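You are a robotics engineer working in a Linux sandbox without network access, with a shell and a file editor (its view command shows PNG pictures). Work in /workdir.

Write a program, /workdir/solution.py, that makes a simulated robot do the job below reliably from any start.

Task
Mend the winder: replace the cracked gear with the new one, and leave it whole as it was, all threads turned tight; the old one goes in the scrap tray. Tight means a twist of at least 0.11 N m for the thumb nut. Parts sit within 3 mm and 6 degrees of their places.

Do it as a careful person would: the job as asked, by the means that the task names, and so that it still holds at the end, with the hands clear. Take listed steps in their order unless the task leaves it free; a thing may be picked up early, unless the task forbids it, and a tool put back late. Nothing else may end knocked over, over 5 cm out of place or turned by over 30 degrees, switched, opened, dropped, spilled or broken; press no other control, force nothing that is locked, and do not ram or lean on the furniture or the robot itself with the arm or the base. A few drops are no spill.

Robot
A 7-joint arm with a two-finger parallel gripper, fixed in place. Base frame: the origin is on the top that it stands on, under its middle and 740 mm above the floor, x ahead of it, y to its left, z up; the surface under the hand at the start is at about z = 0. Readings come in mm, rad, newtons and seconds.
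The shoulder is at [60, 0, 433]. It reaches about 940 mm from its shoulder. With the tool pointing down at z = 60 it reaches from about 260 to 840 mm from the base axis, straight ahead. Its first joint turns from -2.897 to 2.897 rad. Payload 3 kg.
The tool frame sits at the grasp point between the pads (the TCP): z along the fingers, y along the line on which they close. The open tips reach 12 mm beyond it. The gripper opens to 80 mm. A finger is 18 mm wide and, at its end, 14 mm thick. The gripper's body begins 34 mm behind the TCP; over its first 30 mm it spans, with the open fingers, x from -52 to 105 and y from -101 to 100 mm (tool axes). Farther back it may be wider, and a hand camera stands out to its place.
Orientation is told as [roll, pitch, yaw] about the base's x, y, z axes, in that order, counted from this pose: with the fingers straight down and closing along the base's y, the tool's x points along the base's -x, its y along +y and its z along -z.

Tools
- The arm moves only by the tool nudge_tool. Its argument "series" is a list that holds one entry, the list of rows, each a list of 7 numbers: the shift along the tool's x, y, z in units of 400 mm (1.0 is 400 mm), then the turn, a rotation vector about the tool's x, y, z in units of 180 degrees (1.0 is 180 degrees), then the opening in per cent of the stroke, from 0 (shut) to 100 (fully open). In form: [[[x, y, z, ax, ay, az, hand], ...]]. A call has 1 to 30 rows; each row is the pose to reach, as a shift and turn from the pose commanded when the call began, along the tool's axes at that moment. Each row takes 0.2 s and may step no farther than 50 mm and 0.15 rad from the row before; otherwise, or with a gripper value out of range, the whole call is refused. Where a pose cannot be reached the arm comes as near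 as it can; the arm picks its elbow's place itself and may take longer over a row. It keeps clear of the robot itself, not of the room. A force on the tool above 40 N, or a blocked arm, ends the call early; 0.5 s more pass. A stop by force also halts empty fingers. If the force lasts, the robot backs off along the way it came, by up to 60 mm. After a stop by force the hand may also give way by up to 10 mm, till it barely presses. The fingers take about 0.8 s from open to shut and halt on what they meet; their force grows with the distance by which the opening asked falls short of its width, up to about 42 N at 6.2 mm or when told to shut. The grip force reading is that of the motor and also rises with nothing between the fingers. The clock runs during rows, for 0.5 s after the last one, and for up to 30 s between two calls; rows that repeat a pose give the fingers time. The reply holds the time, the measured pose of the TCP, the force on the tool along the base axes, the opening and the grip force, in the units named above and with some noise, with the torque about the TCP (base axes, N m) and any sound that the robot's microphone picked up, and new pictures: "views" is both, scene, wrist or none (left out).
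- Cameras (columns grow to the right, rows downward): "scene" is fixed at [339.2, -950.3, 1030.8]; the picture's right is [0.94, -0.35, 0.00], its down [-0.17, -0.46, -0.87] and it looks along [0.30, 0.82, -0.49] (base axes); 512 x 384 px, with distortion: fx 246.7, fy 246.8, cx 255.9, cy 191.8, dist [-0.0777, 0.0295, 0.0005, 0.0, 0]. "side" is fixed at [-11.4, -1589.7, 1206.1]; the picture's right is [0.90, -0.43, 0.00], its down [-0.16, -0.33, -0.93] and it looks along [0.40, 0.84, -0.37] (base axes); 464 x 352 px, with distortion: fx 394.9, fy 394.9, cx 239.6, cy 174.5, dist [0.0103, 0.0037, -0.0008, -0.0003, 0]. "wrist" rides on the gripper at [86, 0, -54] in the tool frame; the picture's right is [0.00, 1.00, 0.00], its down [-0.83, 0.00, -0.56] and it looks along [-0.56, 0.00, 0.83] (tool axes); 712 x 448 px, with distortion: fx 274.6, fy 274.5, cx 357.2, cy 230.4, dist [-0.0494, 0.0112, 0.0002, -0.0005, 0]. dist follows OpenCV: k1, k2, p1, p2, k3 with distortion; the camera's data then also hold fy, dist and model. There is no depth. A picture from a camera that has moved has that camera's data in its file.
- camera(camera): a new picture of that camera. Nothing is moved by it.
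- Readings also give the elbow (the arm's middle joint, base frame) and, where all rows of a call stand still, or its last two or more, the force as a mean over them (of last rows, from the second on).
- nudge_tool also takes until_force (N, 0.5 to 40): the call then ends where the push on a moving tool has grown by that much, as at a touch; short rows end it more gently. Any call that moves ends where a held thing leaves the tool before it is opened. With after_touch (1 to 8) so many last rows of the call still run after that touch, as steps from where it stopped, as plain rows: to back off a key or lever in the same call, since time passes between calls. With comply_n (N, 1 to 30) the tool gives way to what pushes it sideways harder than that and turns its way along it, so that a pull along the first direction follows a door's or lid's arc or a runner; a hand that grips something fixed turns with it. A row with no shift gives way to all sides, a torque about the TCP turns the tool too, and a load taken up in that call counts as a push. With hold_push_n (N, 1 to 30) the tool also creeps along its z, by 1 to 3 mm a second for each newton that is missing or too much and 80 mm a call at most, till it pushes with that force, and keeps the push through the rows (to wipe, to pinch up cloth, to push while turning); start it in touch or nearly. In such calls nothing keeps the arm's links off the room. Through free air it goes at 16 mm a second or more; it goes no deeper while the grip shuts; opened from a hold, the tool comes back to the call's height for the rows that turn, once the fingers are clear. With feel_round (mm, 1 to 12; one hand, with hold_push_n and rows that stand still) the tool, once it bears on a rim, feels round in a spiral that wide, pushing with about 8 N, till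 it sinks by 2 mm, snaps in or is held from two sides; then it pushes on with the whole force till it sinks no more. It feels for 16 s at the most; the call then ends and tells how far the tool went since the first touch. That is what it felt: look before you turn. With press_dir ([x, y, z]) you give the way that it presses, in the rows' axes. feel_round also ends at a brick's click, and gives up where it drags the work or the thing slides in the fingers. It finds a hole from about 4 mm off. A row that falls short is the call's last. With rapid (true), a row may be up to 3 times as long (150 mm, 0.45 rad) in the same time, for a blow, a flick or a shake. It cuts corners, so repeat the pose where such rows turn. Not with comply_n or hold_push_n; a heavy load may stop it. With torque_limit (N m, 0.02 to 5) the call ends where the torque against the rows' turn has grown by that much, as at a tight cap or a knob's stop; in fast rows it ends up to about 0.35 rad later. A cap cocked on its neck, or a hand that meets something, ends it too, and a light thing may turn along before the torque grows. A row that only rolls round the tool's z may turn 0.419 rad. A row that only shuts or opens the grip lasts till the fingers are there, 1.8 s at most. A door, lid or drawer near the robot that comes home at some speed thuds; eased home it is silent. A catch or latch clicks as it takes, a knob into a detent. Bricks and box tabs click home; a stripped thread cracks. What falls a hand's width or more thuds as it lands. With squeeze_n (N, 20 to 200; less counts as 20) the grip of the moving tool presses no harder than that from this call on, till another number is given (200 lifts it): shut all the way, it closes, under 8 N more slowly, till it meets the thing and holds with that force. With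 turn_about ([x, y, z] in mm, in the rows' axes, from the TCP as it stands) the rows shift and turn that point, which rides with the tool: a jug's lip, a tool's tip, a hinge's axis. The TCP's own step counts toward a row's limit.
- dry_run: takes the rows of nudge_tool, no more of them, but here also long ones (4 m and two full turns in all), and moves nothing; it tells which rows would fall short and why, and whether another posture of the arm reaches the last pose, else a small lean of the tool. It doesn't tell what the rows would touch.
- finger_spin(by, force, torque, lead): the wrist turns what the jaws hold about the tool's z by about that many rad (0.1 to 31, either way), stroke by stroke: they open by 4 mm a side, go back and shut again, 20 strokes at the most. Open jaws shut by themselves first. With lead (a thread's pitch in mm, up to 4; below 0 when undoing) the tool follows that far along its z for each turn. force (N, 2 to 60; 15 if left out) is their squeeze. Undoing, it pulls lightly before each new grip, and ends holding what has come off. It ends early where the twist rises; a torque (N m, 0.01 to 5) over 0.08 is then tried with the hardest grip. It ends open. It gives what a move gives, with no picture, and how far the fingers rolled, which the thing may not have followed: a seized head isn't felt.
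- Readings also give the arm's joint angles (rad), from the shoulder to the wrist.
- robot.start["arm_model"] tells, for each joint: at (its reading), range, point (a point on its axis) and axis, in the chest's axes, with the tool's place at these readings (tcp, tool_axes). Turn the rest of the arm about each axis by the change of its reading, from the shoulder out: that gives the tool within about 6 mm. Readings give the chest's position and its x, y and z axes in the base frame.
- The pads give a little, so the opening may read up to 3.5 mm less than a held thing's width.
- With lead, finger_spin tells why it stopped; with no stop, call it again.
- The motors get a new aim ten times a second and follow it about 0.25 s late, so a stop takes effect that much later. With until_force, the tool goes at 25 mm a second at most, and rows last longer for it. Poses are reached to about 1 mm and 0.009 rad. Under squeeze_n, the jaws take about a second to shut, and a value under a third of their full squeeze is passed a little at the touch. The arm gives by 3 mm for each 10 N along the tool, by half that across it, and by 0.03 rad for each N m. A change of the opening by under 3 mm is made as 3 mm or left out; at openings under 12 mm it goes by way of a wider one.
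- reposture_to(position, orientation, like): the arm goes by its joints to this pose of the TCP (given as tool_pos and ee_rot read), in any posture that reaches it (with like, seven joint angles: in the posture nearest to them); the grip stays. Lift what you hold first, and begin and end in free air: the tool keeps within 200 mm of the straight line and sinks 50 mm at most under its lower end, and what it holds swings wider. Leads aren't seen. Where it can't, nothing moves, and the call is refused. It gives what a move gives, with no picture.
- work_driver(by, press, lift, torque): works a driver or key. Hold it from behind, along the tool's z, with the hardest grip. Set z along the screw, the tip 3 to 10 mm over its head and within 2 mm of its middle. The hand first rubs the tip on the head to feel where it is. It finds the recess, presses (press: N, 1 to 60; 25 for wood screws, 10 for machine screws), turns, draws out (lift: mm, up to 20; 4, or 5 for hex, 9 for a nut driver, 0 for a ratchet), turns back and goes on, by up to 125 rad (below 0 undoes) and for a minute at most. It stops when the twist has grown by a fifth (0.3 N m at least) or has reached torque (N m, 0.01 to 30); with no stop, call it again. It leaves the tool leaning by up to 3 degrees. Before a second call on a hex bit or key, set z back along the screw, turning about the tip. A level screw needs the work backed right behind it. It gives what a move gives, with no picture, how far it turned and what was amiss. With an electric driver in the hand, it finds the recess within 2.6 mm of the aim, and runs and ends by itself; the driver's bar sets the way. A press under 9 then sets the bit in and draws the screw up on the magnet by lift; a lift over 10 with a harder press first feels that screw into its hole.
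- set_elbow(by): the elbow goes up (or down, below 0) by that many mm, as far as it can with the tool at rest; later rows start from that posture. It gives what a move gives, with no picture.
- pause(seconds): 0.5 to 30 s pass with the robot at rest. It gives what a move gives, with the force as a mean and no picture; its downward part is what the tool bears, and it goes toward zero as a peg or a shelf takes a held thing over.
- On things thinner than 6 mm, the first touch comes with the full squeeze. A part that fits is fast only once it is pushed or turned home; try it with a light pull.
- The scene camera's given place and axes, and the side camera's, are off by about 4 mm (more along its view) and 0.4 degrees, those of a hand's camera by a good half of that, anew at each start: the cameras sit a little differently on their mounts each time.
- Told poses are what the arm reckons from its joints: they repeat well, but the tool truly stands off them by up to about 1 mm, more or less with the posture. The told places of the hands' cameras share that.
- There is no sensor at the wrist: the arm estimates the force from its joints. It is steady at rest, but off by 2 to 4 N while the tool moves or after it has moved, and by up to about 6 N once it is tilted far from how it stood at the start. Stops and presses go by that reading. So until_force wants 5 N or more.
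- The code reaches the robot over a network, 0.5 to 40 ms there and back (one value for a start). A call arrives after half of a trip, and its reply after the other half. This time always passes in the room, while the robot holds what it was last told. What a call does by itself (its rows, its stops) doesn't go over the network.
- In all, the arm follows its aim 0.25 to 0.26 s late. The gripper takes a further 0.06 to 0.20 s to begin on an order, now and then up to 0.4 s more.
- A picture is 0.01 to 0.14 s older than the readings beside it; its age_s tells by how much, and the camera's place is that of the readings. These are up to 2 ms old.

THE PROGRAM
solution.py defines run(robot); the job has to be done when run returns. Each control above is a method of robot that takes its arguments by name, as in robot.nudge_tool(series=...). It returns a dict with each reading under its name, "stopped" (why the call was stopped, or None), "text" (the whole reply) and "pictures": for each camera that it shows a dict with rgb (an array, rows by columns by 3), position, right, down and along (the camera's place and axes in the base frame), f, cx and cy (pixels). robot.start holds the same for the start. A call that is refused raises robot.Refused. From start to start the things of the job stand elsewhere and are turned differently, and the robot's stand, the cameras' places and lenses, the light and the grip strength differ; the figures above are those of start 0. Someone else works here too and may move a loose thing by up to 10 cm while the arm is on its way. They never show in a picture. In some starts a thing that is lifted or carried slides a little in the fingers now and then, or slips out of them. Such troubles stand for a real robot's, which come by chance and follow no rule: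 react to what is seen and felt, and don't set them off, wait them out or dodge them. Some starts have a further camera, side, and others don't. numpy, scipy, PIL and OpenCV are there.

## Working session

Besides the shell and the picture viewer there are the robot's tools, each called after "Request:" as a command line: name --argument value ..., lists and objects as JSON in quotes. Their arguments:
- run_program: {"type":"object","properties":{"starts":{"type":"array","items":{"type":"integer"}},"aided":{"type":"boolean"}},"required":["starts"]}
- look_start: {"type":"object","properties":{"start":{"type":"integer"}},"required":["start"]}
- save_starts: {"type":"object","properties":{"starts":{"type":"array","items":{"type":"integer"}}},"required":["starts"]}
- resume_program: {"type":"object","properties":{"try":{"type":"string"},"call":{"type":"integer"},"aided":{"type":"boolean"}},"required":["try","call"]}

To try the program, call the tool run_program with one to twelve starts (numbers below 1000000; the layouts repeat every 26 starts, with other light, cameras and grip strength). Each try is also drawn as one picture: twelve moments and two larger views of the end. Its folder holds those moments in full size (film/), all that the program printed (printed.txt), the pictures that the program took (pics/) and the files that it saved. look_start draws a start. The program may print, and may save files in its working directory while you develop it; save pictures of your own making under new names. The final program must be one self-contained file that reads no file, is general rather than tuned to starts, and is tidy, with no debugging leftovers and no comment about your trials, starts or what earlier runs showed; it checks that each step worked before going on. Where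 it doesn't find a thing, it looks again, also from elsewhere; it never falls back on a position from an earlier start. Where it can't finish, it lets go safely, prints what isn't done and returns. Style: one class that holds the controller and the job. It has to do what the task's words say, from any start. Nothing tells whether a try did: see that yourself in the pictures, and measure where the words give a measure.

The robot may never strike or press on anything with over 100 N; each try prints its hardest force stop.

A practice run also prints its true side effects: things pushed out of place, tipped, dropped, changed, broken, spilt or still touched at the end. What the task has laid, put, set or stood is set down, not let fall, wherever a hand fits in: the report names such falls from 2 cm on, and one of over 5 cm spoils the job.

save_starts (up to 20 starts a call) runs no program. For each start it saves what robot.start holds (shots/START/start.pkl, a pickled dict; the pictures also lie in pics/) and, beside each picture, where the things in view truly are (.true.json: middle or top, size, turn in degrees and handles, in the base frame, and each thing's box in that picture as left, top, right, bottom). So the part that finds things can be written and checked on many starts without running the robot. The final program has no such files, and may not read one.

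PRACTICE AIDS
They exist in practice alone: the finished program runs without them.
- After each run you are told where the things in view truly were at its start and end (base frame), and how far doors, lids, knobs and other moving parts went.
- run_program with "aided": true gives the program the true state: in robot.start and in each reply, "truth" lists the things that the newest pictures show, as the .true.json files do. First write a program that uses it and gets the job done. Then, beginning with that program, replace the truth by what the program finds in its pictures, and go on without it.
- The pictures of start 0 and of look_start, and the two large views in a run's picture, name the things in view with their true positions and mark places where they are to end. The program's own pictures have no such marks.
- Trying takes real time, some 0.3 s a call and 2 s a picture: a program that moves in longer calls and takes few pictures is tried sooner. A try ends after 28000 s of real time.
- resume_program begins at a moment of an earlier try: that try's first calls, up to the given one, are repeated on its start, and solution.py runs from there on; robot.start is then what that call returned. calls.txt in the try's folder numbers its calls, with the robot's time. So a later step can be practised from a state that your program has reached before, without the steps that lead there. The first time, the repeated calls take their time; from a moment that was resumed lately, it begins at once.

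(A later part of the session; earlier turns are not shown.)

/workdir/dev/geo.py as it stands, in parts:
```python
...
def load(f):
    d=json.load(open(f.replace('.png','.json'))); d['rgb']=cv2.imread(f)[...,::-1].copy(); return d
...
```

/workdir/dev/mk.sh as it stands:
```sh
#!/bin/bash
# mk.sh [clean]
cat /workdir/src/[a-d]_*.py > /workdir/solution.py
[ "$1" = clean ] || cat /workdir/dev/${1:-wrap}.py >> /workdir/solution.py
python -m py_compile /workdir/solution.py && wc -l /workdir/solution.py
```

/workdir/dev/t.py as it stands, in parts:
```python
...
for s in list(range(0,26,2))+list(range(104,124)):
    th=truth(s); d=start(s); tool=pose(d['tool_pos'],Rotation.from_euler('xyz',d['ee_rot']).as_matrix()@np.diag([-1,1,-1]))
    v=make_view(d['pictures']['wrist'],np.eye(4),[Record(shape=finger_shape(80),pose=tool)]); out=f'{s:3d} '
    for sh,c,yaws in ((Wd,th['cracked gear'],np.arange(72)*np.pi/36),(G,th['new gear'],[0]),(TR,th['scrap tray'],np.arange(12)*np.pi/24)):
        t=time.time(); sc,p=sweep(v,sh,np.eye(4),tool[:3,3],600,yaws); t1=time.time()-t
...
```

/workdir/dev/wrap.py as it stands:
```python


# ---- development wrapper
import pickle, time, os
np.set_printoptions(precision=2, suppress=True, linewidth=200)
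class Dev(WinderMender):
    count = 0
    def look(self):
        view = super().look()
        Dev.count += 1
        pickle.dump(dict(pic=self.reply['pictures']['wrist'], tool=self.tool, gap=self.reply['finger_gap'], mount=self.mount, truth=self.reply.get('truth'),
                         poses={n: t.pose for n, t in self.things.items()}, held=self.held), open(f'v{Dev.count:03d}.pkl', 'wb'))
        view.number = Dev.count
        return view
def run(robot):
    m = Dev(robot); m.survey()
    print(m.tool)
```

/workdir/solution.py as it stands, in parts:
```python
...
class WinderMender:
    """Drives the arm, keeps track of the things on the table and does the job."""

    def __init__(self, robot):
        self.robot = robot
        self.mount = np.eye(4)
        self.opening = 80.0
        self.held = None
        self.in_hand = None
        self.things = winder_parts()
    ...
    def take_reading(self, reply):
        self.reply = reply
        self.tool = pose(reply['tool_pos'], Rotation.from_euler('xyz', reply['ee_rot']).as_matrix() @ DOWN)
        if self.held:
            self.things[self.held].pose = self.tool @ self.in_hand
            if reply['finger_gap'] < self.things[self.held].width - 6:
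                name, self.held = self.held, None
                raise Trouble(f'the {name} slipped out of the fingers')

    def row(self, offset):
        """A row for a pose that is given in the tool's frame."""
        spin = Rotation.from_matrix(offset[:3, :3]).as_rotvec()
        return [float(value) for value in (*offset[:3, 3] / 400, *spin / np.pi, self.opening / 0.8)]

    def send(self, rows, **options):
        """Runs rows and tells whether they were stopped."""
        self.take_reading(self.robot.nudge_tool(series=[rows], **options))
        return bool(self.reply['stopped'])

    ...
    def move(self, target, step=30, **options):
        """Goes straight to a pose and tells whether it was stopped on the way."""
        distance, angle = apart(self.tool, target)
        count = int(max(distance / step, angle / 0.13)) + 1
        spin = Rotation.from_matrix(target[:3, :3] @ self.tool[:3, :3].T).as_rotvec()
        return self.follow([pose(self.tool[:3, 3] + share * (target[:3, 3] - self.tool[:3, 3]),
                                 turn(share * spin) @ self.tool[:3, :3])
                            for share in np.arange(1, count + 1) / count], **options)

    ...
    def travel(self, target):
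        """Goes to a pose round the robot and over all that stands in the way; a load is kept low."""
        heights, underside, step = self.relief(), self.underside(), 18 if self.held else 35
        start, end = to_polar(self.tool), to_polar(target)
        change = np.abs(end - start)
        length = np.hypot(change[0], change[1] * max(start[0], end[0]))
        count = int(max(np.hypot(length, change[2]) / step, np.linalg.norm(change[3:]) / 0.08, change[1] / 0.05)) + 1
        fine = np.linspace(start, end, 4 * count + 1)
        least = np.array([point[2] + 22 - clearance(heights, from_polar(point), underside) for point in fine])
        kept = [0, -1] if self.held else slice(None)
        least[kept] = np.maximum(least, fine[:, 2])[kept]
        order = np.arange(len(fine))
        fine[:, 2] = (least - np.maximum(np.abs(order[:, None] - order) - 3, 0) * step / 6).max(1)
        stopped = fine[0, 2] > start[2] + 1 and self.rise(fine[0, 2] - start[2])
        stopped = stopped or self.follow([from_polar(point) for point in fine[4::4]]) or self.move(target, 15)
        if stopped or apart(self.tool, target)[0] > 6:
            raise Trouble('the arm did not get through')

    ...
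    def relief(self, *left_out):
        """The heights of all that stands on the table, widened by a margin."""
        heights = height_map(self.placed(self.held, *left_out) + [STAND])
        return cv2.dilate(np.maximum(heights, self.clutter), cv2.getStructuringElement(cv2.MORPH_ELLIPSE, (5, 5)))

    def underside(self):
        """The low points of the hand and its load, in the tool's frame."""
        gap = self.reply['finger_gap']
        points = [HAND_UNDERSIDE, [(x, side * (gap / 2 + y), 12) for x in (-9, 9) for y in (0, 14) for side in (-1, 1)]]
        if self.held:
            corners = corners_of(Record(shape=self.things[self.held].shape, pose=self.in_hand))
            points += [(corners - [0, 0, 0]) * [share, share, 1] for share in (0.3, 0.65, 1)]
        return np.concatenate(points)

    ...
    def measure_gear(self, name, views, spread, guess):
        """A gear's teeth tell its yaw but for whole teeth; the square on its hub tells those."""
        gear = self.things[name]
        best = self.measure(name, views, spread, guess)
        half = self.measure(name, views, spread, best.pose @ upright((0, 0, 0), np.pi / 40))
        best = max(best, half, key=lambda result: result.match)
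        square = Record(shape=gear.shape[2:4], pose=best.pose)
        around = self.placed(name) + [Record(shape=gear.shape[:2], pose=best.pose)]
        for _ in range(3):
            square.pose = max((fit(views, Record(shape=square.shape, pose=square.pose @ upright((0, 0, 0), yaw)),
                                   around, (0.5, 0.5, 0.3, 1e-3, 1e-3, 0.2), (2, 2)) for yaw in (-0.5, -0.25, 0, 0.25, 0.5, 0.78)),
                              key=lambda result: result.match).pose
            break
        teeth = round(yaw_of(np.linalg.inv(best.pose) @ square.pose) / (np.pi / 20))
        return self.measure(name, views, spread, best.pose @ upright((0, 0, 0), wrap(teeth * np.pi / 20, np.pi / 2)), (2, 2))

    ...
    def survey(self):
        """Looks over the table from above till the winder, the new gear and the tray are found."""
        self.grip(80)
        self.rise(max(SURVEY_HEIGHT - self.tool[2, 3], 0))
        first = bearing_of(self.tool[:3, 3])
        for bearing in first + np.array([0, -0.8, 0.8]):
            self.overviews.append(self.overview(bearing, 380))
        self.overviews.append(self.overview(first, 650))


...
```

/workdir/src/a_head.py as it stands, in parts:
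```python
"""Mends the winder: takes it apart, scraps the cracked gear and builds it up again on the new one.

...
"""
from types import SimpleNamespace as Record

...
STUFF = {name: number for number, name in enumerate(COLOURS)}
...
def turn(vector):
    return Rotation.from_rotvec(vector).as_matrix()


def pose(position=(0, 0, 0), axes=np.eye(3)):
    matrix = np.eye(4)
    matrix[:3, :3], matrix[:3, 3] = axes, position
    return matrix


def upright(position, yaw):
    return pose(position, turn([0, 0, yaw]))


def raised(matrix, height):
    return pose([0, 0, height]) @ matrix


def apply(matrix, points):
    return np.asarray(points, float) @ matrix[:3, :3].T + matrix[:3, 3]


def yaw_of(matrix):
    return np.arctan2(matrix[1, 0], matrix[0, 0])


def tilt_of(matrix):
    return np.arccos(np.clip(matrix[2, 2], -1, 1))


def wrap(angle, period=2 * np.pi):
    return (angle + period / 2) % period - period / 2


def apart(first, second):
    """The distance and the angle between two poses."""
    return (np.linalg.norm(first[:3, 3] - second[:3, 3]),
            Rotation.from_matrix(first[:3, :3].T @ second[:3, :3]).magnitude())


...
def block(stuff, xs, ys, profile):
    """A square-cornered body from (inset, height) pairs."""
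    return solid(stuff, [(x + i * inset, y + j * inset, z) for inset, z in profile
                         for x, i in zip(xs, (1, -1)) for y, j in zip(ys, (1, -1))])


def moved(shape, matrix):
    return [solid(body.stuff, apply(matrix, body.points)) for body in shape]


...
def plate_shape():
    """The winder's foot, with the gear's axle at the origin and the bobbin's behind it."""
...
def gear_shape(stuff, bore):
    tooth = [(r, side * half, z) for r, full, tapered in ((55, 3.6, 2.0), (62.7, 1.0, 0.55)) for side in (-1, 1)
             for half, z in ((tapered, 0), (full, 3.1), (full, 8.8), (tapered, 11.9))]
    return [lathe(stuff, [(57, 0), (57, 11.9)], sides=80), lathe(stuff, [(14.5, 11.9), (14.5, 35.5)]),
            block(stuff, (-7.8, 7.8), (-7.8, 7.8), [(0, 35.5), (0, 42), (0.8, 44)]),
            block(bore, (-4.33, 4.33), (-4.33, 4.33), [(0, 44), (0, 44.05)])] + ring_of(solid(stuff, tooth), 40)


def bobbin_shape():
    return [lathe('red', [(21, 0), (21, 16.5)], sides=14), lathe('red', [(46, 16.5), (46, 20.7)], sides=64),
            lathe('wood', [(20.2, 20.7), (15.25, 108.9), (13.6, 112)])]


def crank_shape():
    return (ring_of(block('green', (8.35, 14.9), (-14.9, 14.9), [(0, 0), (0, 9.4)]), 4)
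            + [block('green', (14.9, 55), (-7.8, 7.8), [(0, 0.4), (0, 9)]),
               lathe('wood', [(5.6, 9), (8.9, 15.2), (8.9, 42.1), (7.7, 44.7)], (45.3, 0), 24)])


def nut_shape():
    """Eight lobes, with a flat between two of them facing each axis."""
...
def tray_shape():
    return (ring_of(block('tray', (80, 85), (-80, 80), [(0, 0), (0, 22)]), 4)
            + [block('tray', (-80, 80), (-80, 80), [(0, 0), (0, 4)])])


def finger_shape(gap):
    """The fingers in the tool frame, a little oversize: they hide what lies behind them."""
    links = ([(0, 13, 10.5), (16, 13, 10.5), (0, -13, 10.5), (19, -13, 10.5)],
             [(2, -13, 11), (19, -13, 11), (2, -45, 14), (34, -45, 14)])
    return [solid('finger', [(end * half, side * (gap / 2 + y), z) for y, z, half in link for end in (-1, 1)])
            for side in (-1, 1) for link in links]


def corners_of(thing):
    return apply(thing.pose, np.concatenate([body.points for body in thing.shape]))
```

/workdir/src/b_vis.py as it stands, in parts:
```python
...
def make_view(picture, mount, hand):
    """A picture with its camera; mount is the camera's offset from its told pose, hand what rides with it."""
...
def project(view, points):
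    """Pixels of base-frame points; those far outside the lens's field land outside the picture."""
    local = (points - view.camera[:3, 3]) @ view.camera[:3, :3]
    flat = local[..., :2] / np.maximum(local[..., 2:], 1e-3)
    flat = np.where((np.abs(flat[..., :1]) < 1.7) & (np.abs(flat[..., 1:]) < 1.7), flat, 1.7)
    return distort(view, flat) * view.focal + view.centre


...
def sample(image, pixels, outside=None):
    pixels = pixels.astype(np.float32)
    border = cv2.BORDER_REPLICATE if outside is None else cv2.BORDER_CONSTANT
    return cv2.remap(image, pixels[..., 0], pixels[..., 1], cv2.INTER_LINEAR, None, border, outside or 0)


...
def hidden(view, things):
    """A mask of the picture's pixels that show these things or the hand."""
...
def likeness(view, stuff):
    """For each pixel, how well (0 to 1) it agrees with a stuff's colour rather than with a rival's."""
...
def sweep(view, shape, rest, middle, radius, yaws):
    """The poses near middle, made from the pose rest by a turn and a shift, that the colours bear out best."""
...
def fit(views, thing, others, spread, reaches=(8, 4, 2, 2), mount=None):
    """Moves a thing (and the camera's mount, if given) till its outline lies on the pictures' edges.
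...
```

```bash
cd /workdir/runs; cat $(ls -d 0* | tail -1)/printed.txt
```

```text
[ 217. -141.   30.] 211.0213259365034
    0 would fall short: row 10 (row 10: the arm would meet the robot's body; short by 25.0 mm and 0.0 rad; no clear posture reaches the last pose from here; it does with the tool turned by [-0.017, 0.262, 0.0] rad about the base axes)
    90 would fall short: row 10 (row 10: the arm would meet the robot's body; short by 39.0 mm and 0.0 rad; no clear posture reaches the last pose from here; it does with the tool turned by [-0.384, 0.349, 0.0] rad about the base axes)
    180 would fall short: row 7 (row 7: joint 4, 7 at its end (1 is at the shoulder); short by 7.0 mm and 0.122 rad; another posture of the arm reaches the last pose)
0 .XXXXX.XXXX...XXXXXXXX.
0.3 ..XXX.........XXX.XXX.X
0.55 ....................X.X
[ 198. -141.   30.] 197.29419656948858
    0 would fall short: row 6, 7, 8, 9, 10 (row 6: joint 4 at its end (1 is at the shoulder); short by 23.0 mm and 0.0 rad; no clear posture reaches the last pose from here; it does with the tool turned by [0.0, 0.524, 0.0] rad about the base axes)
    90 would fall short: row 6, 7, 8, 9, 10 (row 6: joint 4 at its end (1 is at the shoulder); short by 22.0 mm and 0.192 rad; no clear posture reaches the last pose from here; it does with the tool turned by [0.0, 0.524, 0.0] rad about the base axes)
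    180 would fall short: row 6, 7, 8 (row 6: joint 4 at its end (1 is at the shoulder); short by 22.0 mm and 0.384 rad; another posture of the arm reaches the last pose)
0 XXXXXXXXXXXXXXXXXXXXXXX
0.3 ..XXX.........XXX.XXXXX
0.55 ...XX..........XX...XXX
[ 170. -174.   26.] 205.854317418897
    0 would fall short: row 10 (row 10: the arm would meet the robot's body; short by 29.0 mm and 0.0 rad; no clear posture reaches the last pose from here; it does with the tool turned by [0.122, 0.506, 0.0] rad about the base axes)
    90 would fall short: row 10 (row 10: the arm would meet the robot's body; short by 44.0 mm and 0.0 rad; no clear posture reaches the last pose from here)
    180 would fall short: row 7, 8, 9, 10 (row 7: joint 4, 7 at its end (1 is at the shoulder); short by 9.0 mm and 0.122 rad; no clear posture reaches the last pose from here; it does with the tool turned by [0.052, 0.262, 0.0] rad about the base axes)
0 XXXXX..XXXX..XXXX.XXXXX
0.3 .XXXX....X...XXXX..XX..
0.55 .XX..........XX........
[ 190. -200.   26.] 238.53720883753127
    0 would fall short: row 10 (row 10: the arm would meet the robot's body; short by 29.0 mm and 0.0 rad; no clear posture reaches the last pose from here; it does with the tool turned by [0.227, 0.14, 0.0] rad about the base axes)
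    90 would fall short: row 10 (row 10: the arm would meet the robot's body; short by 44.0 mm and 0.0 rad; no clear posture reaches the last pose from here; it does with the tool turned by [0.105, 0.506, 0.0] rad about the base axes)
    180 would fall short: row 7, 8, 9, 10 (row 7: joint 1, 7 at its end (1 is at the shoulder); short by 6.0 mm and 0.07 rad; another posture of the arm reaches the last pose)
0 .XXX...XXX...XXX...XXXX
0.3 ..X...........X........
0.55 .......................
[ 236. -133.   26.] 220.60145058453264
    0 would fall short: row 10 (row 10: the arm would meet the robot's body; short by 17.0 mm and 0.0 rad; no clear posture reaches the last pose from here; it does with the tool turned by [-0.209, 0.157, 0.0] rad about the base axes)
    90 would fall short: row 10 (row 10: the arm would meet the robot's body; short by 31.0 mm and 0.0 rad; no clear posture reaches the last pose from here; it does with the tool turned by [-0.209, 0.157, 0.0] rad about the base axes)
    180 would fall short: row 7 (row 7: joint 1, 4, 7 at its end (1 is at the shoulder); short by 6.0 mm and 0.087 rad; another posture of the arm reaches the last pose)
0 ..XXXX..XXX...XXXX.XXX.
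0.3 ....................X.X
0.55 ....................X.X
[260.   0.  26.] 200.0
    0 would fall short: row 6, 7, 8, 9, 10 (row 6: joint 4 at its end (1 is at the shoulder); short by 21.0 mm and 0.07 rad; another posture of the arm reaches the last pose)
    90 would fall short: row 6, 7, 8, 9, 10 (row 6: joint 4 at its end (1 is at the shoulder); short by 20.0 mm and 0.175 rad; another posture of the arm reaches the last pose)
    180 would fall short: row 6, 7 (row 6: joint 4 at its end (1 is at the shoulder); short by 20.0 mm and 0.297 rad; another posture of the arm reaches the last pose)
0 XXXXXXXXXXXXXXXXXXXXXXX
0.3 .................XXXXXX
0.55 .................XXXXXX
[240.   0.  26.] 180.0
    0 would fall short: row 5, 6, 7, 8, 9, 10 (row 5: joint 4 at its end (1 is at the shoulder); short by 28.0 mm and 0.087 rad; no clear posture reaches the last pose from here; it does with the tool turned by [0.0, 0.262, 0.0] rad about the base axes)
    90 would fall short: row 5, 6, 7, 8, 9, 10 (row 5: joint 4 at its end (1 is at the shoulder); short by 27.0 mm and 0.227 rad; no clear posture reaches the last pose from here; it does with the tool turned by [0.0, 0.262, 0.0] rad about the base axes)
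    180 would fall short: row 5, 6, 7 (row 5: joint 4 at its end (1 is at the shoulder); short by 27.0 mm and 0.367 rad; another posture of the arm reaches the last pose)
0 XXXXXXXXXXXXXXXXXXXXXXX
0.3 .XXX...XXX...XXX.XXXXXX
0.55 .................XXXXXX
```

```bash
cd /workdir/src; python - <<'E'
s=open('a_head.py').read()
s=s.replace("return Rotation.from_rotvec(vector).as_matrix()","return cv2.Rodrigues(np.array(vector, float))[0]")
open('a_head.py','w').write(s)
E
cat > c_robot.py <<'E'
# The robot and the map of the table

FIRST_JOINT = np.array([60.0, 0.0])
DOWN = np.diag([-1.0, 1.0, -1.0])
REACH = 762
HAND_UNDERSIDE = np.array([(x, y, -34) for x in (-26, -9, 9, 26) for y in np.linspace(-101, 101, 13)]
                          + [(x, y, -51) for x in (-52, 45, 65, 85, 104) for y in np.linspace(-45, 45, 6)])
STAND_SPAN = np.array([(-200, -125), (150, 215)])
STAND = Record(shape=[block('finger', *STAND_SPAN.T, [(0, 70), (0, 100)])], pose=np.eye(4))
CELL = 4.0
MAP_POINTS = np.mgrid[-1100:1100:CELL, -1100:1100:CELL, 0:1].transpose(1, 2, 3, 0)[:, :, 0]


def hand_pose(position, heading, lean=0.0):
    """The tool pointing down with its camera facing along heading, and leaning its fingers that way."""
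    return pose(position, turn([0, 0, heading]) @ turn([0, -lean, 0]) @ DOWN)


def bearing_of(point):
    return np.arctan2(point[1] - FIRST_JOINT[1], point[0] - FIRST_JOINT[0])


def radius_of(point):
    return np.linalg.norm(point[..., :2] - FIRST_JOINT, axis=-1)


def point_at(radius, bearing, height):
    return np.array([*(FIRST_JOINT + radius * np.array([np.cos(bearing), np.sin(bearing)])), height])


def to_polar(tool):
    """Radius, bearing, height, two tilts and the twist, which is counted within the last joint's range."""
    bearing = bearing_of(tool[:3, 3])
    axes = turn([0, 0, -bearing]) @ tool[:3, :3] @ DOWN
    tilt = np.array([-axes[1, 2], axes[0, 2], 0]) / np.sinc(tilt_of(axes) / np.pi)
    twist = wrap(yaw_of(turn(-tilt) @ axes) - np.pi / 4) + np.pi / 4
    return np.array([radius_of(tool[:3, 3]), bearing, tool[2, 3], tilt[0], tilt[1], twist])


def from_polar(polar):
    axes = turn([0, 0, polar[1]]) @ turn([polar[3], polar[4], 0]) @ turn([0, 0, polar[5]]) @ DOWN
    return pose(point_at(*polar[:3]), axes)


def off_stand(point):
    """The level step from the robot's stand to a point."""
    return np.append(point[:2] - np.clip(point[:2], *STAND_SPAN), 0)


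def cells_of(points):
    return np.clip(np.round((points[..., :2] - MAP_POINTS[0, 0, :2]) / CELL).astype(int), 0, len(MAP_POINTS) - 1)


def read_map(chart, points):
    cells = cells_of(points)
    return chart[cells[..., 0], cells[..., 1]]


def distance_to(mask):
    return cv2.distanceTransform((~mask).astype(np.uint8), cv2.DIST_L2, 5) * CELL


def height_map(things):
    heights = np.zeros(MAP_POINTS.shape[:2], np.float32)
    bodies = [apply(thing.pose, body.points) for thing in things for body in thing.shape]
    for points in sorted(bodies, key=lambda body: body[:, 2].max()):
        cv2.fillConvexPoly(heights, cv2.convexHull(cells_of(points)[:, ::-1].astype(np.int32)), points[:, 2].max())
    return heights


def clearance(heights, tool, points):
    """The least height above the map of points that ride with the tool."""
    points = apply(tool, points)
    return (points[:, 2] - read_map(heights, points)).min()


def effort(heights, tool):
    """A cost for a pose of the hand: awkward for the arm, or too near to something."""
    twist, flange = to_polar(tool)[5], apply(tool, [0, 0, -200])
    return (abs(twist - 0.2) + 8 * max(abs(twist - np.pi / 4) - 2.3, 0) + 2 * tilt_of(tool[:3, :3] @ DOWN)
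            + 0.05 * max(245 - radius_of(flange), 0) + 0.5 * max(3 - clearance(heights, tool, HAND_UNDERSIDE), 0))


# The job's things

def part(shape, seat, entry, grasp, width, headings, leans, symmetry):
    """A part of the winder. seat: its place on the plate; entry: how far above that it meets its axle;
    grasp, width: where the fingers close, and on what width; headings, leans: how the hand may stand for
    that; symmetry: how many of its yaws are as good as one another."""
    return Record(shape=shape, seat=np.array(seat, float), entry=entry, grasp=np.array(grasp, float), width=width,
                  headings=headings, leans=leans, symmetry=symmetry, pose=None)


def known_things():
    any_way, leans = np.arange(24) * np.pi / 12, (0, -0.3, -0.55)
    things = {
        'cracked gear': part(gear_shape('yellow', 'hole'), (0, 0, 21), 54, (0, 0, 26), 29.5, any_way, leans, 4),
        'new gear': part(gear_shape('white', 'bore'), (0, 0, 21), 54, (0, 0, 26), 29.5, any_way, leans, 4),
        'bobbin': part(bobbin_shape(), (-81, 0, 21), 49, (0, 0, 95), 32, any_way, (0,), 14),
        'crank': part(crank_shape(), (0, 0, 56.5), 18.5, (45.3, 0, 35), 17.5, np.arange(-7, 8) * np.pi / 12, (0,), 1),
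        'nut': part(nut_shape(), (0, 0, 67), 8, (0, 0, 18), 25.5, np.arange(8) * np.pi / 4, (0,), 8),
        'plate': Record(shape=plate_shape(), symmetry=1, pose=None),
        'tray': Record(shape=tray_shape(), symmetry=4, pose=None)}
    whole = sum((moved(things[name].shape, at_rest(name, things[name].seat)) for name in FITTED), plate_shape())
    return dict(things, winder=Record(shape=whole, symmetry=1, pose=None))


def at_rest(name, seat):
    """A part's pose on the plate; the crank droops a little on its square."""
    return pose(seat, turn([0, 0.07 if name == 'crank' else 0, 0]))


FITTED = ('cracked gear', 'bobbin', 'crank', 'nut')
SURVEY_HEIGHT = 380
TRAY_FLOOR = 4
PITCH = 1.0
STROKE = np.pi / 2
TIGHT = 0.3
FOUND = 0.45
RESTING = (6, 6, 0.7, 0.004, 0.004, 0.15)
LOOSE = (3, 3, 3, 0.08, 0.08, 0.15)


class Trouble(Exception):
    """A step did not work; it may be tried again."""


E
cat > d_job.py <<'E'
class WinderMender:
    """Drives the arm, keeps track of the things on the table and does the job."""

    def __init__(self, robot):
        self.robot = robot
        self.mount = np.eye(4)
        self.opening = 80.0
        self.held = None
        self.in_hand = None
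        self.things = known_things()
        self.seats = {}
        self.heading = None
        self.threaded = True
        self.table = np.zeros(MAP_POINTS.shape[:2], bool)
        self.clutter = np.zeros(MAP_POINTS.shape[:2], np.float32)
        self.take_reading(robot.start)

    # Moving

    def take_reading(self, reply):
        self.reply = reply
        self.tool = pose(reply['tool_pos'], Rotation.from_euler('xyz', reply['ee_rot']).as_matrix() @ DOWN)
        if self.held:
            self.things[self.held].pose = self.tool @ self.in_hand
            if reply['finger_gap'] < self.things[self.held].width - 6:
                name, self.held = self.held, None
                raise Trouble(f'the {name} slipped out of the fingers')

    def row(self, offset=np.eye(4)):
        """A row for a pose that is given in the tool's frame."""
        spin = Rotation.from_matrix(offset[:3, :3]).as_rotvec()
        return [float(value) for value in (*offset[:3, 3] / 400, *spin / np.pi, self.opening / 0.8)]

    def send(self, rows, **options):
        """Runs rows and tells whether they were stopped."""
        self.take_reading(self.robot.nudge_tool(series=[rows], **options))
        return bool(self.reply['stopped'])

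    def follow(self, poses, **options):
        for first in range(0, len(poses), 20):
            back = np.linalg.inv(self.tool)
            if self.send([self.row(back @ target) for target in poses[first:first + 20]], **options):
                return True
        return False

    def move(self, target, step=30, **options):
        """Goes straight to a pose and tells whether it was stopped on the way."""
        distance, angle = apart(self.tool, target)
        count = int(max(distance / step, angle / 0.13)) + 1
        spin = Rotation.from_matrix(target[:3, :3] @ self.tool[:3, :3].T).as_rotvec()
        return self.follow([pose(self.tool[:3, 3] + share * (target[:3, 3] - self.tool[:3, 3]),
                                 turn(share * spin) @ self.tool[:3, :3])
                            for share in np.arange(1, count + 1) / count], **options)

    def rise(self, height, step=20, **options):
        return self.move(raised(self.tool, height), step, **options)

    def travel(self, target):
        """Goes to a pose round the robot and over all that stands in the way; a load is kept low."""
        heights, underside, step = self.relief(), self.underside(), 18 if self.held else 35
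        start, end = to_polar(self.tool), to_polar(target)
        change = np.abs(end - start)
        length = np.linalg.norm([change[0], change[1] * max(start[0], end[0]), change[2]])
        count = int(max(length / step, (np.linalg.norm(change[3:]) + change[1]) / 0.13)) + 1
        path = np.linspace(start, end, 4 * count + 1)
        least = np.array([point[2] + 22 - clearance(heights, from_polar(point), underside) for point in path])
        kept = [0, -1] if self.held else slice(None)
        least[kept] = np.maximum(least, path[:, 2])[kept]
        order = np.arange(len(path))
        path[:, 2] = (least - np.maximum(np.abs(order[:, None] - order) - 3, 0) * step / 6).max(1)
        stopped = path[0, 2] > start[2] + 1 and self.rise(path[0, 2] - start[2])
        stopped = stopped or self.follow([from_polar(point) for point in path[4::4]]) or self.move(target, 15)
        if stopped or apart(self.tool, target)[0] > 8:
            raise Trouble('the arm did not get through')

    def grip(self, opening):
        self.opening = opening
        self.send([self.row()] * 2)

    def can_reach(self, *targets):
        ends = [to_polar(target) for target in (self.tool, *targets)]
        path = np.concatenate([np.linspace(start, end, 6)[1:] for start, end in zip(ends, ends[1:])])
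        rows = [self.row(np.linalg.inv(self.tool) @ from_polar(point)) for point in path]
        return not self.robot.dry_run(series=[rows]).get('would fall short')

    # The map

    def placed(self, *left_out):
        return [thing for name, thing in self.things.items() if thing.pose is not None and name not in left_out]

    def relief(self, *left_out):
        """The heights of all that stands on the table, widened by a margin."""
        heights = height_map(self.placed(self.held, *left_out) + [STAND])
        return cv2.dilate(np.maximum(heights, self.clutter), cv2.getStructuringElement(cv2.MORPH_ELLIPSE, (5, 5)))

    def room(self, *left_out):
        """For each place on the table, how far it is to the next thing or edge."""
        return distance_to(~self.table | (height_map(self.placed(self.held, *left_out) + [STAND]) > 0))

    def underside(self):
        """The low points of the hand and its load, in the tool's frame."""
        gap = self.reply['finger_gap']
        points = [HAND_UNDERSIDE, [(x, side * (gap / 2 + y), 12) for x in (-9, 9) for y in (0, 14) for side in (-1, 1)]]
        if self.held:
            corners = corners_of(Record(shape=self.things[self.held].shape, pose=np.eye(4)))
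            points += [apply(self.in_hand, corners * [share, share, 1]) for share in (0.3, 0.65, 1)]
        return np.concatenate(points)

    def chart_table(self, views):
        """Marks the table's free top, and counts what else stands on it as a steep obstacle."""
        seen, free = np.zeros_like(self.table), height_map(self.placed()) > 0
        shaded = np.zeros_like(seen)
        for view in views:
            pixels = project(view, MAP_POINTS)
            inside = sample((~hidden(view, [])).astype(np.float32), pixels, 0) > 0.99
            plain = sample((~hidden(view, self.placed() + [STAND])).astype(np.float32), pixels, 0) > 0.99
            free |= plain & (sample(likeness(view, STUFF['table']), pixels, 0) > 0.35)
            shaded |= inside & ~plain
            seen |= plain
        free = cv2.medianBlur((free | shaded & ~seen).astype(np.uint8), 5)
        labels = cv2.connectedComponents(free)[1]
        self.table = labels == read_map(labels, self.things['winder'].pose[:3, 3])
        span = cv2.fillConvexPoly(np.zeros_like(free), cv2.convexHull(cv2.findNonZero(self.table.astype(np.uint8))), 1)
        self.clutter = np.minimum(2.5 * distance_to(self.table | ~seen), 280).astype(np.float32) * span

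    # Seeing

    def look(self):
        self.send([self.row()], views='wrist')
        fingers = Record(shape=finger_shape(self.reply['finger_gap']), pose=self.tool)
        return make_view(self.reply['pictures']['wrist'], self.mount, [fingers])

    def overview(self, point, height=SURVEY_HEIGHT):
        """Looks steeply down on a point."""
        radius, bearing = np.clip(radius_of(point) + 20, 300, 680), np.clip(bearing_of(point), -1.7, 1.7)
        self.travel(hand_pose(point_at(radius, bearing, height), bearing, np.interp(radius, (300, 680), (-0.55, -0.15))))
        return self.look()

    def overviews(self):
        """Views of the whole table, the nearest first."""
        points = [point_at(radius, bearing, 0) for radius, count in ((330, 4), (640, 5))
                  for bearing in np.linspace(-1.35, 1.35, count)]
        while points:
            nearest = np.argmin([np.linalg.norm(point[:2] - self.tool[:2, 3]) for point in points])
            yield self.overview(points.pop(nearest))

    def measure(self, name, views, spread=RESTING, guess=None, reaches=(8, 4, 2, 2)):
        thing = self.things[name]
        guess = thing.pose if guess is None else guess
        yaws = (0, np.pi / 40) if 'gear' in name and reaches[0] > 2 else (0,)
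        return max((fit(views, Record(shape=thing.shape, pose=guess @ upright((0, 0, 0), yaw)), self.placed(name),
                        spread, reaches) for yaw in yaws), key=lambda result: result.match)

    def square_up(self, name, view, spread):
        """A gear's teeth tell its yaw but for whole teeth; the square on its hub tells those."""
        gear = self.things[name]
        around = self.placed(name) + [Record(shape=gear.shape[:2], pose=gear.pose)]
        squares = [fit([view], Record(shape=gear.shape[2:4], pose=gear.pose @ upright((0, 0, 0), yaw)), around,
                       (0.5, 0.5, 0.3, 1e-3, 1e-3, 0.2), (3, 2, 2)) for yaw in np.arange(-2, 3) * np.pi / 10]
        square = max(squares, key=lambda result: result.match)
        teeth = round(wrap(yaw_of(np.linalg.inv(gear.pose) @ square.pose), np.pi / 2) / (np.pi / 20))
        return self.measure(name, [view], spread, gear.pose @ upright((0, 0, 0), teeth * np.pi / 20), (2, 2))

    def seek(self, name, view, middle, radius):
        """Searches a picture for a thing that stands on the table."""
        thing = self.things[name]
        turns = {'tray': 12, 'crank': 36, 'winder': 72, 'nut': 2}.get(name, 1)
        yaws = np.arange(turns) * 2 * np.pi / thing.symmetry / turns
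        results = [self.measure(name, [view], RESTING, peak.pose, (10, 6, 3, 2))
                   for peak in sweep(view, thing.shape, np.eye(4), middle, radius, yaws)]
        return max(results, key=lambda result: result.match, default=Record(match=0, pose=None))

    def locate(self, name):
        """Measures a thing where it was last; if it is not there, looks for it from farther and farther off."""
        thing, view = self.things[name], self.look()
        result = self.measure(name, [view])
        if result.match < FOUND:
            place, thing.pose = thing.pose[:3, 3], None
            self.travel(raised(self.tool, max(200 - self.tool[2, 3], 0)))
            wider = chain([view], (self.overview(place, height) for height in (260, SURVEY_HEIGHT)), self.overviews())
            results = (self.seek(name, view, view.camera[:3, 3], 1.2 * view.camera[2, 3]) for view in wider)
            result = next((result for result in results if result.match >= FOUND), None)
            if result is None:
                thing.pose = pose(place)
                raise Trouble(f'the {name} was not found')
        thing.pose = result.pose

    def measure_load(self):
        """Measures how the held part sits in the fingers."""
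        name, view = self.held, self.look()
        thing = self.things[name]
        result = self.measure(name, [view], LOOSE, reaches=(12, 8, 4, 2, 2))
        if result.match < FOUND:
            raise Trouble(f'the {name} does not sit well in the fingers')
        thing.pose = result.pose
        if name == 'new gear':
            thing.pose = self.square_up(name, view, LOOSE).pose
        self.in_hand = np.linalg.inv(self.tool) @ thing.pose
        return view

    def survey(self):
        """Looks over the table from above till the winder, the new gear and the tray are found."""
        self.grip(80)
        self.rise(max(SURVEY_HEIGHT - self.tool[2, 3], 0))
        missing, views = ['winder', 'new gear', 'tray'], []
        for view in self.overviews():
            views.append(view)
            for name in list(missing):
                glimpse = self.seek(name, view, view.camera[:3, 3], 550)
                if glimpse.match > 0.6 * FOUND:
                    views.append(self.overview(glimpse.pose[:3, 3]))
                    result = self.seek(name, views[-1], glimpse.pose[:3, 3], 120)
                    if result.match >= FOUND:
                        self.things[name].pose = result.pose
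                        missing.remove(name)
            if not missing:
                return self.chart_table(views)
        raise Trouble(f'the {missing[0]} was not found')

    def study_winder(self):
        """Measures the winder, and with it the camera's true place on the hand, from several sides."""
        winder = self.things['winder']
        above = apply(winder.pose, [-35, 0, 180])
        self.heading = min(yaw_of(winder.pose) + np.array([0, np.pi]),
                           key=lambda heading: abs(to_polar(hand_pose(above, heading))[5] - 0.3))
        views = []
        for swing, lean in ((0, -0.45), (-0.8, 0), (0, 0.1), (0.8, 0)):
            self.travel(hand_pose(above, self.heading + swing, lean))
            views.append(self.look())
        result = fit(views, winder, self.placed('winder'), RESTING, (12, 8, 4, 2, 2), self.mount)
        if result.match < FOUND:
            raise Trouble('the winder could not be measured')
        self.mount, winder.pose, self.things['plate'].pose = result.mount, None, result.pose
        for name in FITTED:
            self.things[name].pose = result.pose @ at_rest(name, self.things[name].seat)
        for name, thing in self.things.items():
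            if hasattr(thing, 'seat'):
                self.seats[name] = upright(apply(result.pose, thing.seat), yaw_of(result.pose))

    # Taking and putting

    def plan_grasp(self, name, goals):
        """The easiest pose of the hand at a part from which it can also be brought to one of its goals."""
        thing, heights = self.things[name], self.relief(name)
        level = upright(thing.pose[:3, 3], yaw_of(thing.pose))
        plans = []
        for heading in thing.headings:
            for lean in thing.leans:
                grasp = hand_pose(apply(thing.pose, thing.grasp - [0, 0, 6 * lean]), yaw_of(level) + heading, lean)
                ends = [goal @ np.linalg.inv(level) @ grasp for goal in goals]
                costs = [effort(heights, end) for end in ends]
                plans.append((effort(heights, grasp) + min(costs), grasp, ends[np.argmin(costs)]))
        for _, grasp, end in sorted(plans, key=lambda plan: plan[0])[:25]:
            if self.can_reach(raised(grasp, 60), grasp, raised(grasp, 60), raised(end, 60), end):
                return grasp
        raise Trouble(f'the {name} is out of reach')

    def hover(self, name):
        """How high the hand stands over a grasp, to see the part with the fingers well above it."""
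        thing = self.things[name]
        return corners_of(thing)[:, 2].max() - apply(thing.pose, thing.grasp)[2] + 45

    def pick(self, name, goals):
        thing = self.things[name]
        self.grip(thing.width + 24)
        for _ in range(4):
            if name == 'new gear' and radius_of(thing.pose[:3, 3]) > REACH:
                self.draw_nearer(name)
            grasp, expected = self.plan_grasp(name, goals), thing.pose
            self.travel(raised(grasp, self.hover(name)))
            self.locate(name)
            if np.linalg.norm(thing.pose[:3, 3] - expected[:3, 3]) < 10 and self.close_in(name, grasp):
                break
        else:
            raise Trouble(f'the fingers did not get round the {name}')
        self.take_hold(name)
        self.lift_out(name)

    def close_in(self, name, grasp):
        """Lowers the open fingers round a part and tells whether it is between them."""
        thing = self.things[name]
        grasp[:2, 3] = apply(thing.pose, thing.grasp)[:2]
        if self.move(raised(grasp, self.hover(name) - 28), 15) or self.move(grasp, 4, until_force=8):
            self.rise(self.hover(name))
            return False
        result = self.measure(name, [self.look()])
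        miss = apply(result.pose, thing.grasp)[:2] - self.tool[:2, 3]
        if result.match < FOUND or np.linalg.norm(miss) > 5:
            self.rise(self.hover(name))
            return False
        thing.pose = result.pose
        if np.linalg.norm(miss) > 0.8:
            self.move(pose([*miss, 0]) @ self.tool)
        return True

    def take_hold(self, name):
        thing = self.things[name]
        self.grip(0)
        if abs(self.reply['finger_gap'] - thing.width) > 4:
            raise Trouble(f'the fingers missed the {name}')
        self.held, self.in_hand = name, np.linalg.inv(self.tool) @ thing.pose
        self.measure_load()

    def lift_out(self, name):
        """Lifts a part that was just taken off its axle, or off the table and out from under the stand."""
        thing, seat = self.things[name], self.seats[name]
        position = thing.pose[:3, 3]
        if np.linalg.norm(position[:2] - seat[:2, 3]) < 4:
            for _ in range(3):
                if not self.rise(seat[2, 3] + thing.entry + 8 - thing.pose[2, 3], 3, until_force=15):
                    return
            raise Trouble(f'the {name} does not come off')
        self.rise(15, 5)
        away = off_stand(position)
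        short = np.linalg.norm(corners_of(thing)[:, :2] - position[:2], axis=1).max() + 20 - np.linalg.norm(away)
        if short > 0:
            self.move(pose(away / np.linalg.norm(away) * short) @ self.tool, 8)

    def carry(self, goals, height):
        """Brings the load over the easiest of its goals; returns that goal and the view from there."""
        for _ in range(3):
            heights, to_tool = self.relief(), np.linalg.inv(self.in_hand)
            ranked = sorted(goals, key=lambda goal: effort(heights, goal @ to_tool))
            goal = next((goal for goal in ranked[:12]
                         if self.can_reach(raised(goal @ to_tool, height), goal @ to_tool)), None)
            if goal is None:
                raise Trouble(f'the place for the {self.held} is out of reach')
            self.travel(raised(goal @ to_tool, height))
            view = self.measure_load()
            distance, angle = apart(self.things[self.held].pose, raised(goal, height))
            if distance < 8 and angle < 0.15:
                return goal, view
        raise Trouble(f'the {self.held} keeps shifting in the fingers')

    def bring(self, goal, step=10, **options):
        """Moves the load straight to a pose and tells whether it was stopped on the way."""
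        return self.move(goal @ np.linalg.inv(self.in_hand), step, **options)

    def let_go(self):
        name, self.held = self.held, None
        self.grip(self.things[name].width + 14)
        self.rise(self.hover(name), 12)

    def set_down(self, goals):
        name = self.held
        goal, _ = self.carry(goals, 32)
        self.bring(raised(goal, 6), 4, until_force=8)
        self.bring(raised(goal, -4), 1, until_force=6)
        if self.things[name].pose[2, 3] - goal[2, 3] > 8:
            raise Trouble(f'something is in the way of the {name}')
        self.let_go()
        self.things[name].pose = goal
        self.locate(name)

    def free_places(self, name):
        """Poses for a part on a clear patch of the table near the winder."""
        axle, gear = self.seats['new gear'][:3, 3], self.things['new gear'].pose[:3, 3]
        points = MAP_POINTS[::2, ::2].reshape(-1, 3)
        distance = np.linalg.norm(points[:, :2] - axle[:2], axis=1)
        shortfalls = (5 * (74 - read_map(self.room(name), points)), 5 * (150 - distance),
                      0.02 * (read_map(distance_to(self.clutter > 40), points) < 130) * 1e4,
                      2 * (np.abs(radius_of(points) - 490) - 190), 270 - np.linalg.norm(points - gear, axis=1))
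        spot = points[np.argmin(distance + 4 * np.maximum(shortfalls, 0).sum(0))]
        corners = corners_of(Record(shape=self.things[name].shape, pose=np.eye(4)))
        middle = (corners.min(0) + corners.max(0)) / 2 * [1, 1, 0]
        return [upright(spot, yaw) @ pose(-middle) for yaw in np.arange(16) * np.pi / 8]

    def places_in_tray(self):
        """Poses for the gear on the tray's floor: in its middle, unless the stand overhangs that."""
        tray = self.things['tray'].pose
        spots = [apply(tray, [x, y, TRAY_FLOOR]) for x in (0, -12, 12) for y in (0, -12, 12)]
        spot = max(spots, key=lambda point: min(np.linalg.norm(off_stand(point)), 85))
        return [upright(spot, yaw) for yaw in np.arange(16) * np.pi / 8]

    def places_on_axle(self, name):
        count = self.things[name].symmetry
        return [self.seats[name] @ upright((0, 0, 0), 2 * np.pi * k / count) for k in range(count)]

    def draw_nearer(self, name):
        """Slides a gear that lies out of reach toward the robot, with the shut fingers pressed on its face."""
        gear = self.things[name]
        for _ in range(4):
            self.overview(gear.pose[:3, 3], 200)
            self.locate(name)
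            centre = gear.pose[:3, 3]
            if radius_of(centre) <= REACH:
                return self.grip(gear.width + 24)
            touch, way = self.plan_slide(name)
            self.grip(0)
            self.travel(raised(touch, 45))
            self.locate(name)
            if np.linalg.norm(gear.pose[:3, 3] - centre) > 6:
                continue
            self.move(raised(touch, 10), 10)
            self.move(raised(touch, -6), 1.5, until_force=6)
            start = self.tool
            self.move(pose(way) @ start, 4, hold_push_n=6, press_dir=[float(x) for x in -start[2, :3]])
            gear.pose = pose([*(self.tool - start)[:2, 3], 0]) @ gear.pose
            self.rise(60)
        raise Trouble(f'the {name} could not be drawn nearer')

    def plan_slide(self, name):
        """The hand's pose on the gear's face, and the shortest clear way from there to within reach."""
        centre, room, heights = self.things[name].pose[:3, 3], self.room(name), self.relief(name)
        bearing, plans = bearing_of(centre), []
        for angle in bearing + np.pi + np.linspace(-1.2, 1.2, 25):
            direction = np.array([np.cos(angle), np.sin(angle), 0])
            steps = np.arange(10, 260, 5)[:, None] * direction
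            steps = steps[:np.argmax(np.append(radius_of(centre + steps) < REACH - 14, True)) + 1]
            for lean in (0.2, 0.35, 0.5):
                touch = hand_pose(centre + 44 * direction + [0, 0, 24 + 8 * lean], bearing, lean)
                tight = max(72 - read_map(room, centre + steps).min(), 0)
                low = max(3 - min(clearance(heights, pose(step) @ touch, HAND_UNDERSIDE) for step in steps), 0)
                plans.append((len(steps) + 5 * (tight + low) + 10 * lean, touch, steps[-1]))
        for _, touch, way in sorted(plans, key=lambda plan: plan[0])[:30]:
            if self.can_reach(raised(touch, 45), raised(touch, -6)):
                return touch, way
        raise Trouble(f'the {name} is out of reach')

    # Fitting parts

    def align(self, name):
        """Brings the load to just over its axle and returns the pose in which it is to sit."""
        thing = self.things[name]
        goal, view = self.carry(self.places_on_axle(name), thing.entry + 8)
        base = 'new gear' if name == 'crank' else 'plate'
        result = self.measure(base, [view], (1.5, 1.5, 0.3, 1e-3, 1e-3, 0.03), reaches=(2, 2, 2))
        if name == 'crank':
            goal = upright([*result.pose[:2, 3], goal[2, 3]],
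                           yaw_of(goal) + wrap(yaw_of(result.pose) - yaw_of(goal), np.pi / 2))
        self.note(name, goal, result)
        self.bring(raised(goal, thing.entry + 3))
        return goal

    def slide_on(self, name):
        thing = self.things[name]
        goal = self.align(name)
        self.bring(raised(goal, -3), 1.5, until_force=7)
        if thing.pose[2, 3] - goal[2, 3] > 2:
            raise Trouble(f'the {name} does not go onto its axle')
        self.let_go()
        thing.pose = goal
        self.locate(name)

    def turn_rows(self, angle, count=4):
        """Rows that turn the nut; a positive angle tightens it."""
        return [self.row(upright((0, 0, PITCH * share / (2 * np.pi)), share))
                for share in angle * np.arange(1, count + 1) / count]

    def regrip_nut(self, heading):
        """Takes the nut by the pair of flats nearest to a heading."""
        nut = self.things['nut']
        self.opening = nut.width + 11
        heading += wrap(yaw_of(nut.pose) - heading, np.pi / 4)
        target = hand_pose(apply(nut.pose, nut.grasp), heading)
        start = to_polar(self.tool)
        self.follow([from_polar(point) for point in np.linspace(start, to_polar(target), 14)[1:]])
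        self.grip(0)
        if abs(self.reply['finger_gap'] - nut.width) > 4:
            raise Trouble('the fingers missed the nut')

    def turn_nut(self, angle, count=4, **options):
        nut, before = self.things['nut'], self.tool
        stopped = self.send(self.turn_rows(angle, count), **options)
        turned = yaw_of(np.linalg.inv(before) @ self.tool)
        nut.pose = nut.pose @ upright((0, 0, -PITCH * turned / (2 * np.pi)), -turned)
        return stopped

    def nut_is_free(self):
        """Pulls lightly at the nut; if it stays, the hand goes back."""
        height = self.tool[2, 3]
        self.send([self.row(pose([0, 0, -3.5]))] * 2)
        if self.tool[2, 3] - height > 1.6:
            return True
        self.send([self.row(pose([0, 0, 3.5]))])
        return False

    def unscrew_nut(self):
        nut = self.things['nut']
        self.grip(nut.width + 11)
        self.travel(hand_pose(apply(nut.pose, nut.grasp) + [0, 0, 30], self.heading))
        self.locate('nut')
        self.move(hand_pose(apply(nut.pose, nut.grasp), self.heading), 4, until_force=8)
        self.locate('nut')
        self.note('nut', self.seats['nut'], Record(pose=nut.pose, match=0))
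        nut.pose = upright(nut.pose[:3, 3], yaw_of(nut.pose))
        self.seats['nut'] = nut.pose
        for _ in range(50):
            self.regrip_nut(self.heading - STROKE / 2)
            self.turn_nut(-STROKE)
            if self.nut_is_free():
                self.threaded = False
                nut.pose = raised(nut.pose, 3)
                self.take_hold('nut')
                return self.lift_out('nut')
            self.grip(nut.width + 11)
        raise Trouble('the nut does not come off')

    def note(self, *args):
        pass

    # The job

    def put_aside(self, name):
        places = self.free_places(name)
        if self.held != name:
            self.unscrew_nut() if name == 'nut' and self.threaded else self.pick(name, places)
        self.set_down(places)

    def scrap(self, name):
        if self.held != name:
            self.pick(name, self.places_in_tray())
        self.set_down(self.places_in_tray())

    def refit(self, name):
        if self.held != name:
            self.pick(name, self.places_on_axle(name))
        self.slide_on(name)

    def steps(self):
        return [(self.survey,), (self.study_winder,), (self.put_aside, 'nut'), (self.put_aside, 'crank'),
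                (self.put_aside, 'bobbin'), (self.scrap, 'cracked gear'), (self.refit, 'new gear'),
                (self.refit, 'bobbin'), (self.refit, 'crank')]


def run(robot):
    WinderMender(robot).survey()
E
sed -i 's/^from types import SimpleNamespace as Record/from itertools import chain\nfrom types import SimpleNamespace as Record/' a_head.py
cat > ../dev/w0.py <<'E'


# ---- development wrapper
import pickle, time, os, glob, traceback, sys
np.set_printoptions(precision=2, suppress=True, linewidth=200)
def show(p): return 'None' if p is None else f'({p[0,3]:.1f},{p[1,3]:.1f},{p[2,3]:.1f} y{np.degrees(yaw_of(p)):.1f} t{np.degrees(tilt_of(p)):.1f})'
class Counting:
    def __init__(s, robot, n): s.r = robot; s.n = n; s.start = robot.start; s.Refused = robot.Refused
    def __getattr__(s, name):
        def call(**kw):
            s.n += 1
            r = getattr(s.r, name)(**kw)
            if name != 'dry_run' and (r.get('stopped') or any(w in r['text'] for w in ('short', 'sound', 'heard', 'thud', 'click', 'crack'))):
                print(f'   [{s.n}] {name}', {k: v for k, v in kw.items() if k != 'series'}, 'STOP' if r.get('stopped') else '', ' | '.join(x for x in r['text'].split('\n') if not x.startswith(('chest', 'elbow', 'joint', 'stops so', 'time', 'grip_f', 'ee_rot', 'pict')))[:420])
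            return r
        return call
class Dev(WinderMender):
    def log(self, *a): print(f'[{self.robot.n} t{self.reply["time"]:.0f}]', *a)
    def truth(self, name):
        name = {'nut': 'thumb nut', 'tray': 'scrap tray', 'winder': 'cracked gear'}.get(name, name)
        for t in self.reply.get('truth') or []:
            if t['name'] == name: return f"true {t.get('centre', t.get('top'))} y{t['yaw']} t{t.get('tilt')}"
        return ''
    def look(self):
        view = super().look()
        pickle.dump(dict(pic=self.reply['pictures']['wrist'], tool=self.tool, gap=self.reply['finger_gap'], mount=self.mount, truth=self.reply.get('truth'),
                         poses={n: t.pose for n, t in self.things.items()}, held=self.held), open(f'v{self.robot.n:03d}.pkl', 'wb'))
        view.number = self.robot.n
        return view
    def measure(self, name, views, spread=RESTING, guess=None, reaches=(8, 4, 2, 2)):
        r = super().measure(name, views, spread, guess, reaches)
        g = self.things[name].pose if guess is None else guess
        if not getattr(self, 'quiet', 0): self.log(f'  measure {name} v{views[0].number} {r.match:.2f}', show(r.pose), 'moved', r.pose[:3, 3] - g[:3, 3], self.truth(name))
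        return r
    def seek(self, name, view, *a, **k):
        self.quiet = 1; r = super().seek(name, view, *a, **k); self.quiet = 0
        self.log(f'  seek {name} v{view.number} {r.match:.2f}', show(r.pose), self.truth(name))
        return r
    def plan_grasp(self, name, goals):
        g = super().plan_grasp(name, goals); self.log('  grasp', name, to_polar(g)); return g
    def note(self, name, goal, result):
        self.log('  note', name, show(goal), show(result.pose))
    def let_go(self):
        self.log('  let go', self.held, show(self.things[self.held].pose), self.reply['force'], self.reply['ft_torque'], self.reply['joint angles'])
        super().let_go()
    def save(self, k):
        pickle.dump(dict(step=k, n=self.robot.n, time=self.reply['time'], state={a: v for a, v in self.__dict__.items() if a not in ('robot', 'reply', 'things')},
                         poses={n: t.pose for n, t in self.things.items()}), open(f'state{k}.pkl', 'wb'))
        self.log(f'=== step {k} done')
def revive(robot):
    m = Dev(Counting(robot, 0)); k = 0
    if robot.start['time'] > 0:
        start = os.getcwd().split('_')[-1]
        for f in sorted(glob.glob(f'/workdir/runs/*_{start}/state*.pkl'), reverse=True):
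            d = pickle.load(open(f, 'rb'))
            if abs(d['time'] - robot.start['time']) < 1.5 and np.linalg.norm(d['state']['tool'][:3, 3] - robot.start['tool_pos']) < 3:
                m.__dict__.update(d['state']); k = d['step'] + 1; m.robot.n = d['n']
                for n, p in d['poses'].items(): m.things[n].pose = p
                print('revived', f); break
        else: raise SystemExit('no state')
    return m, k
E
cat ../dev/w0.py > ../dev/wrap.py; cat >> ../dev/wrap.py <<'E'
def run(robot):
    m, first = revive(robot)
    for k, (step, *args) in list(enumerate(m.steps()))[first:]:
        t = time.process_time()
        try: step(*args)
        except Trouble as e:
            m.log('TROUBLE', e); m.look(); return
        m.save(k); print('   cpu', round(time.process_time() - t, 1), 'mount', m.mount[:3, 3])
E
../dev/mk.sh
```

```text
1141 /workdir/solution.py
```

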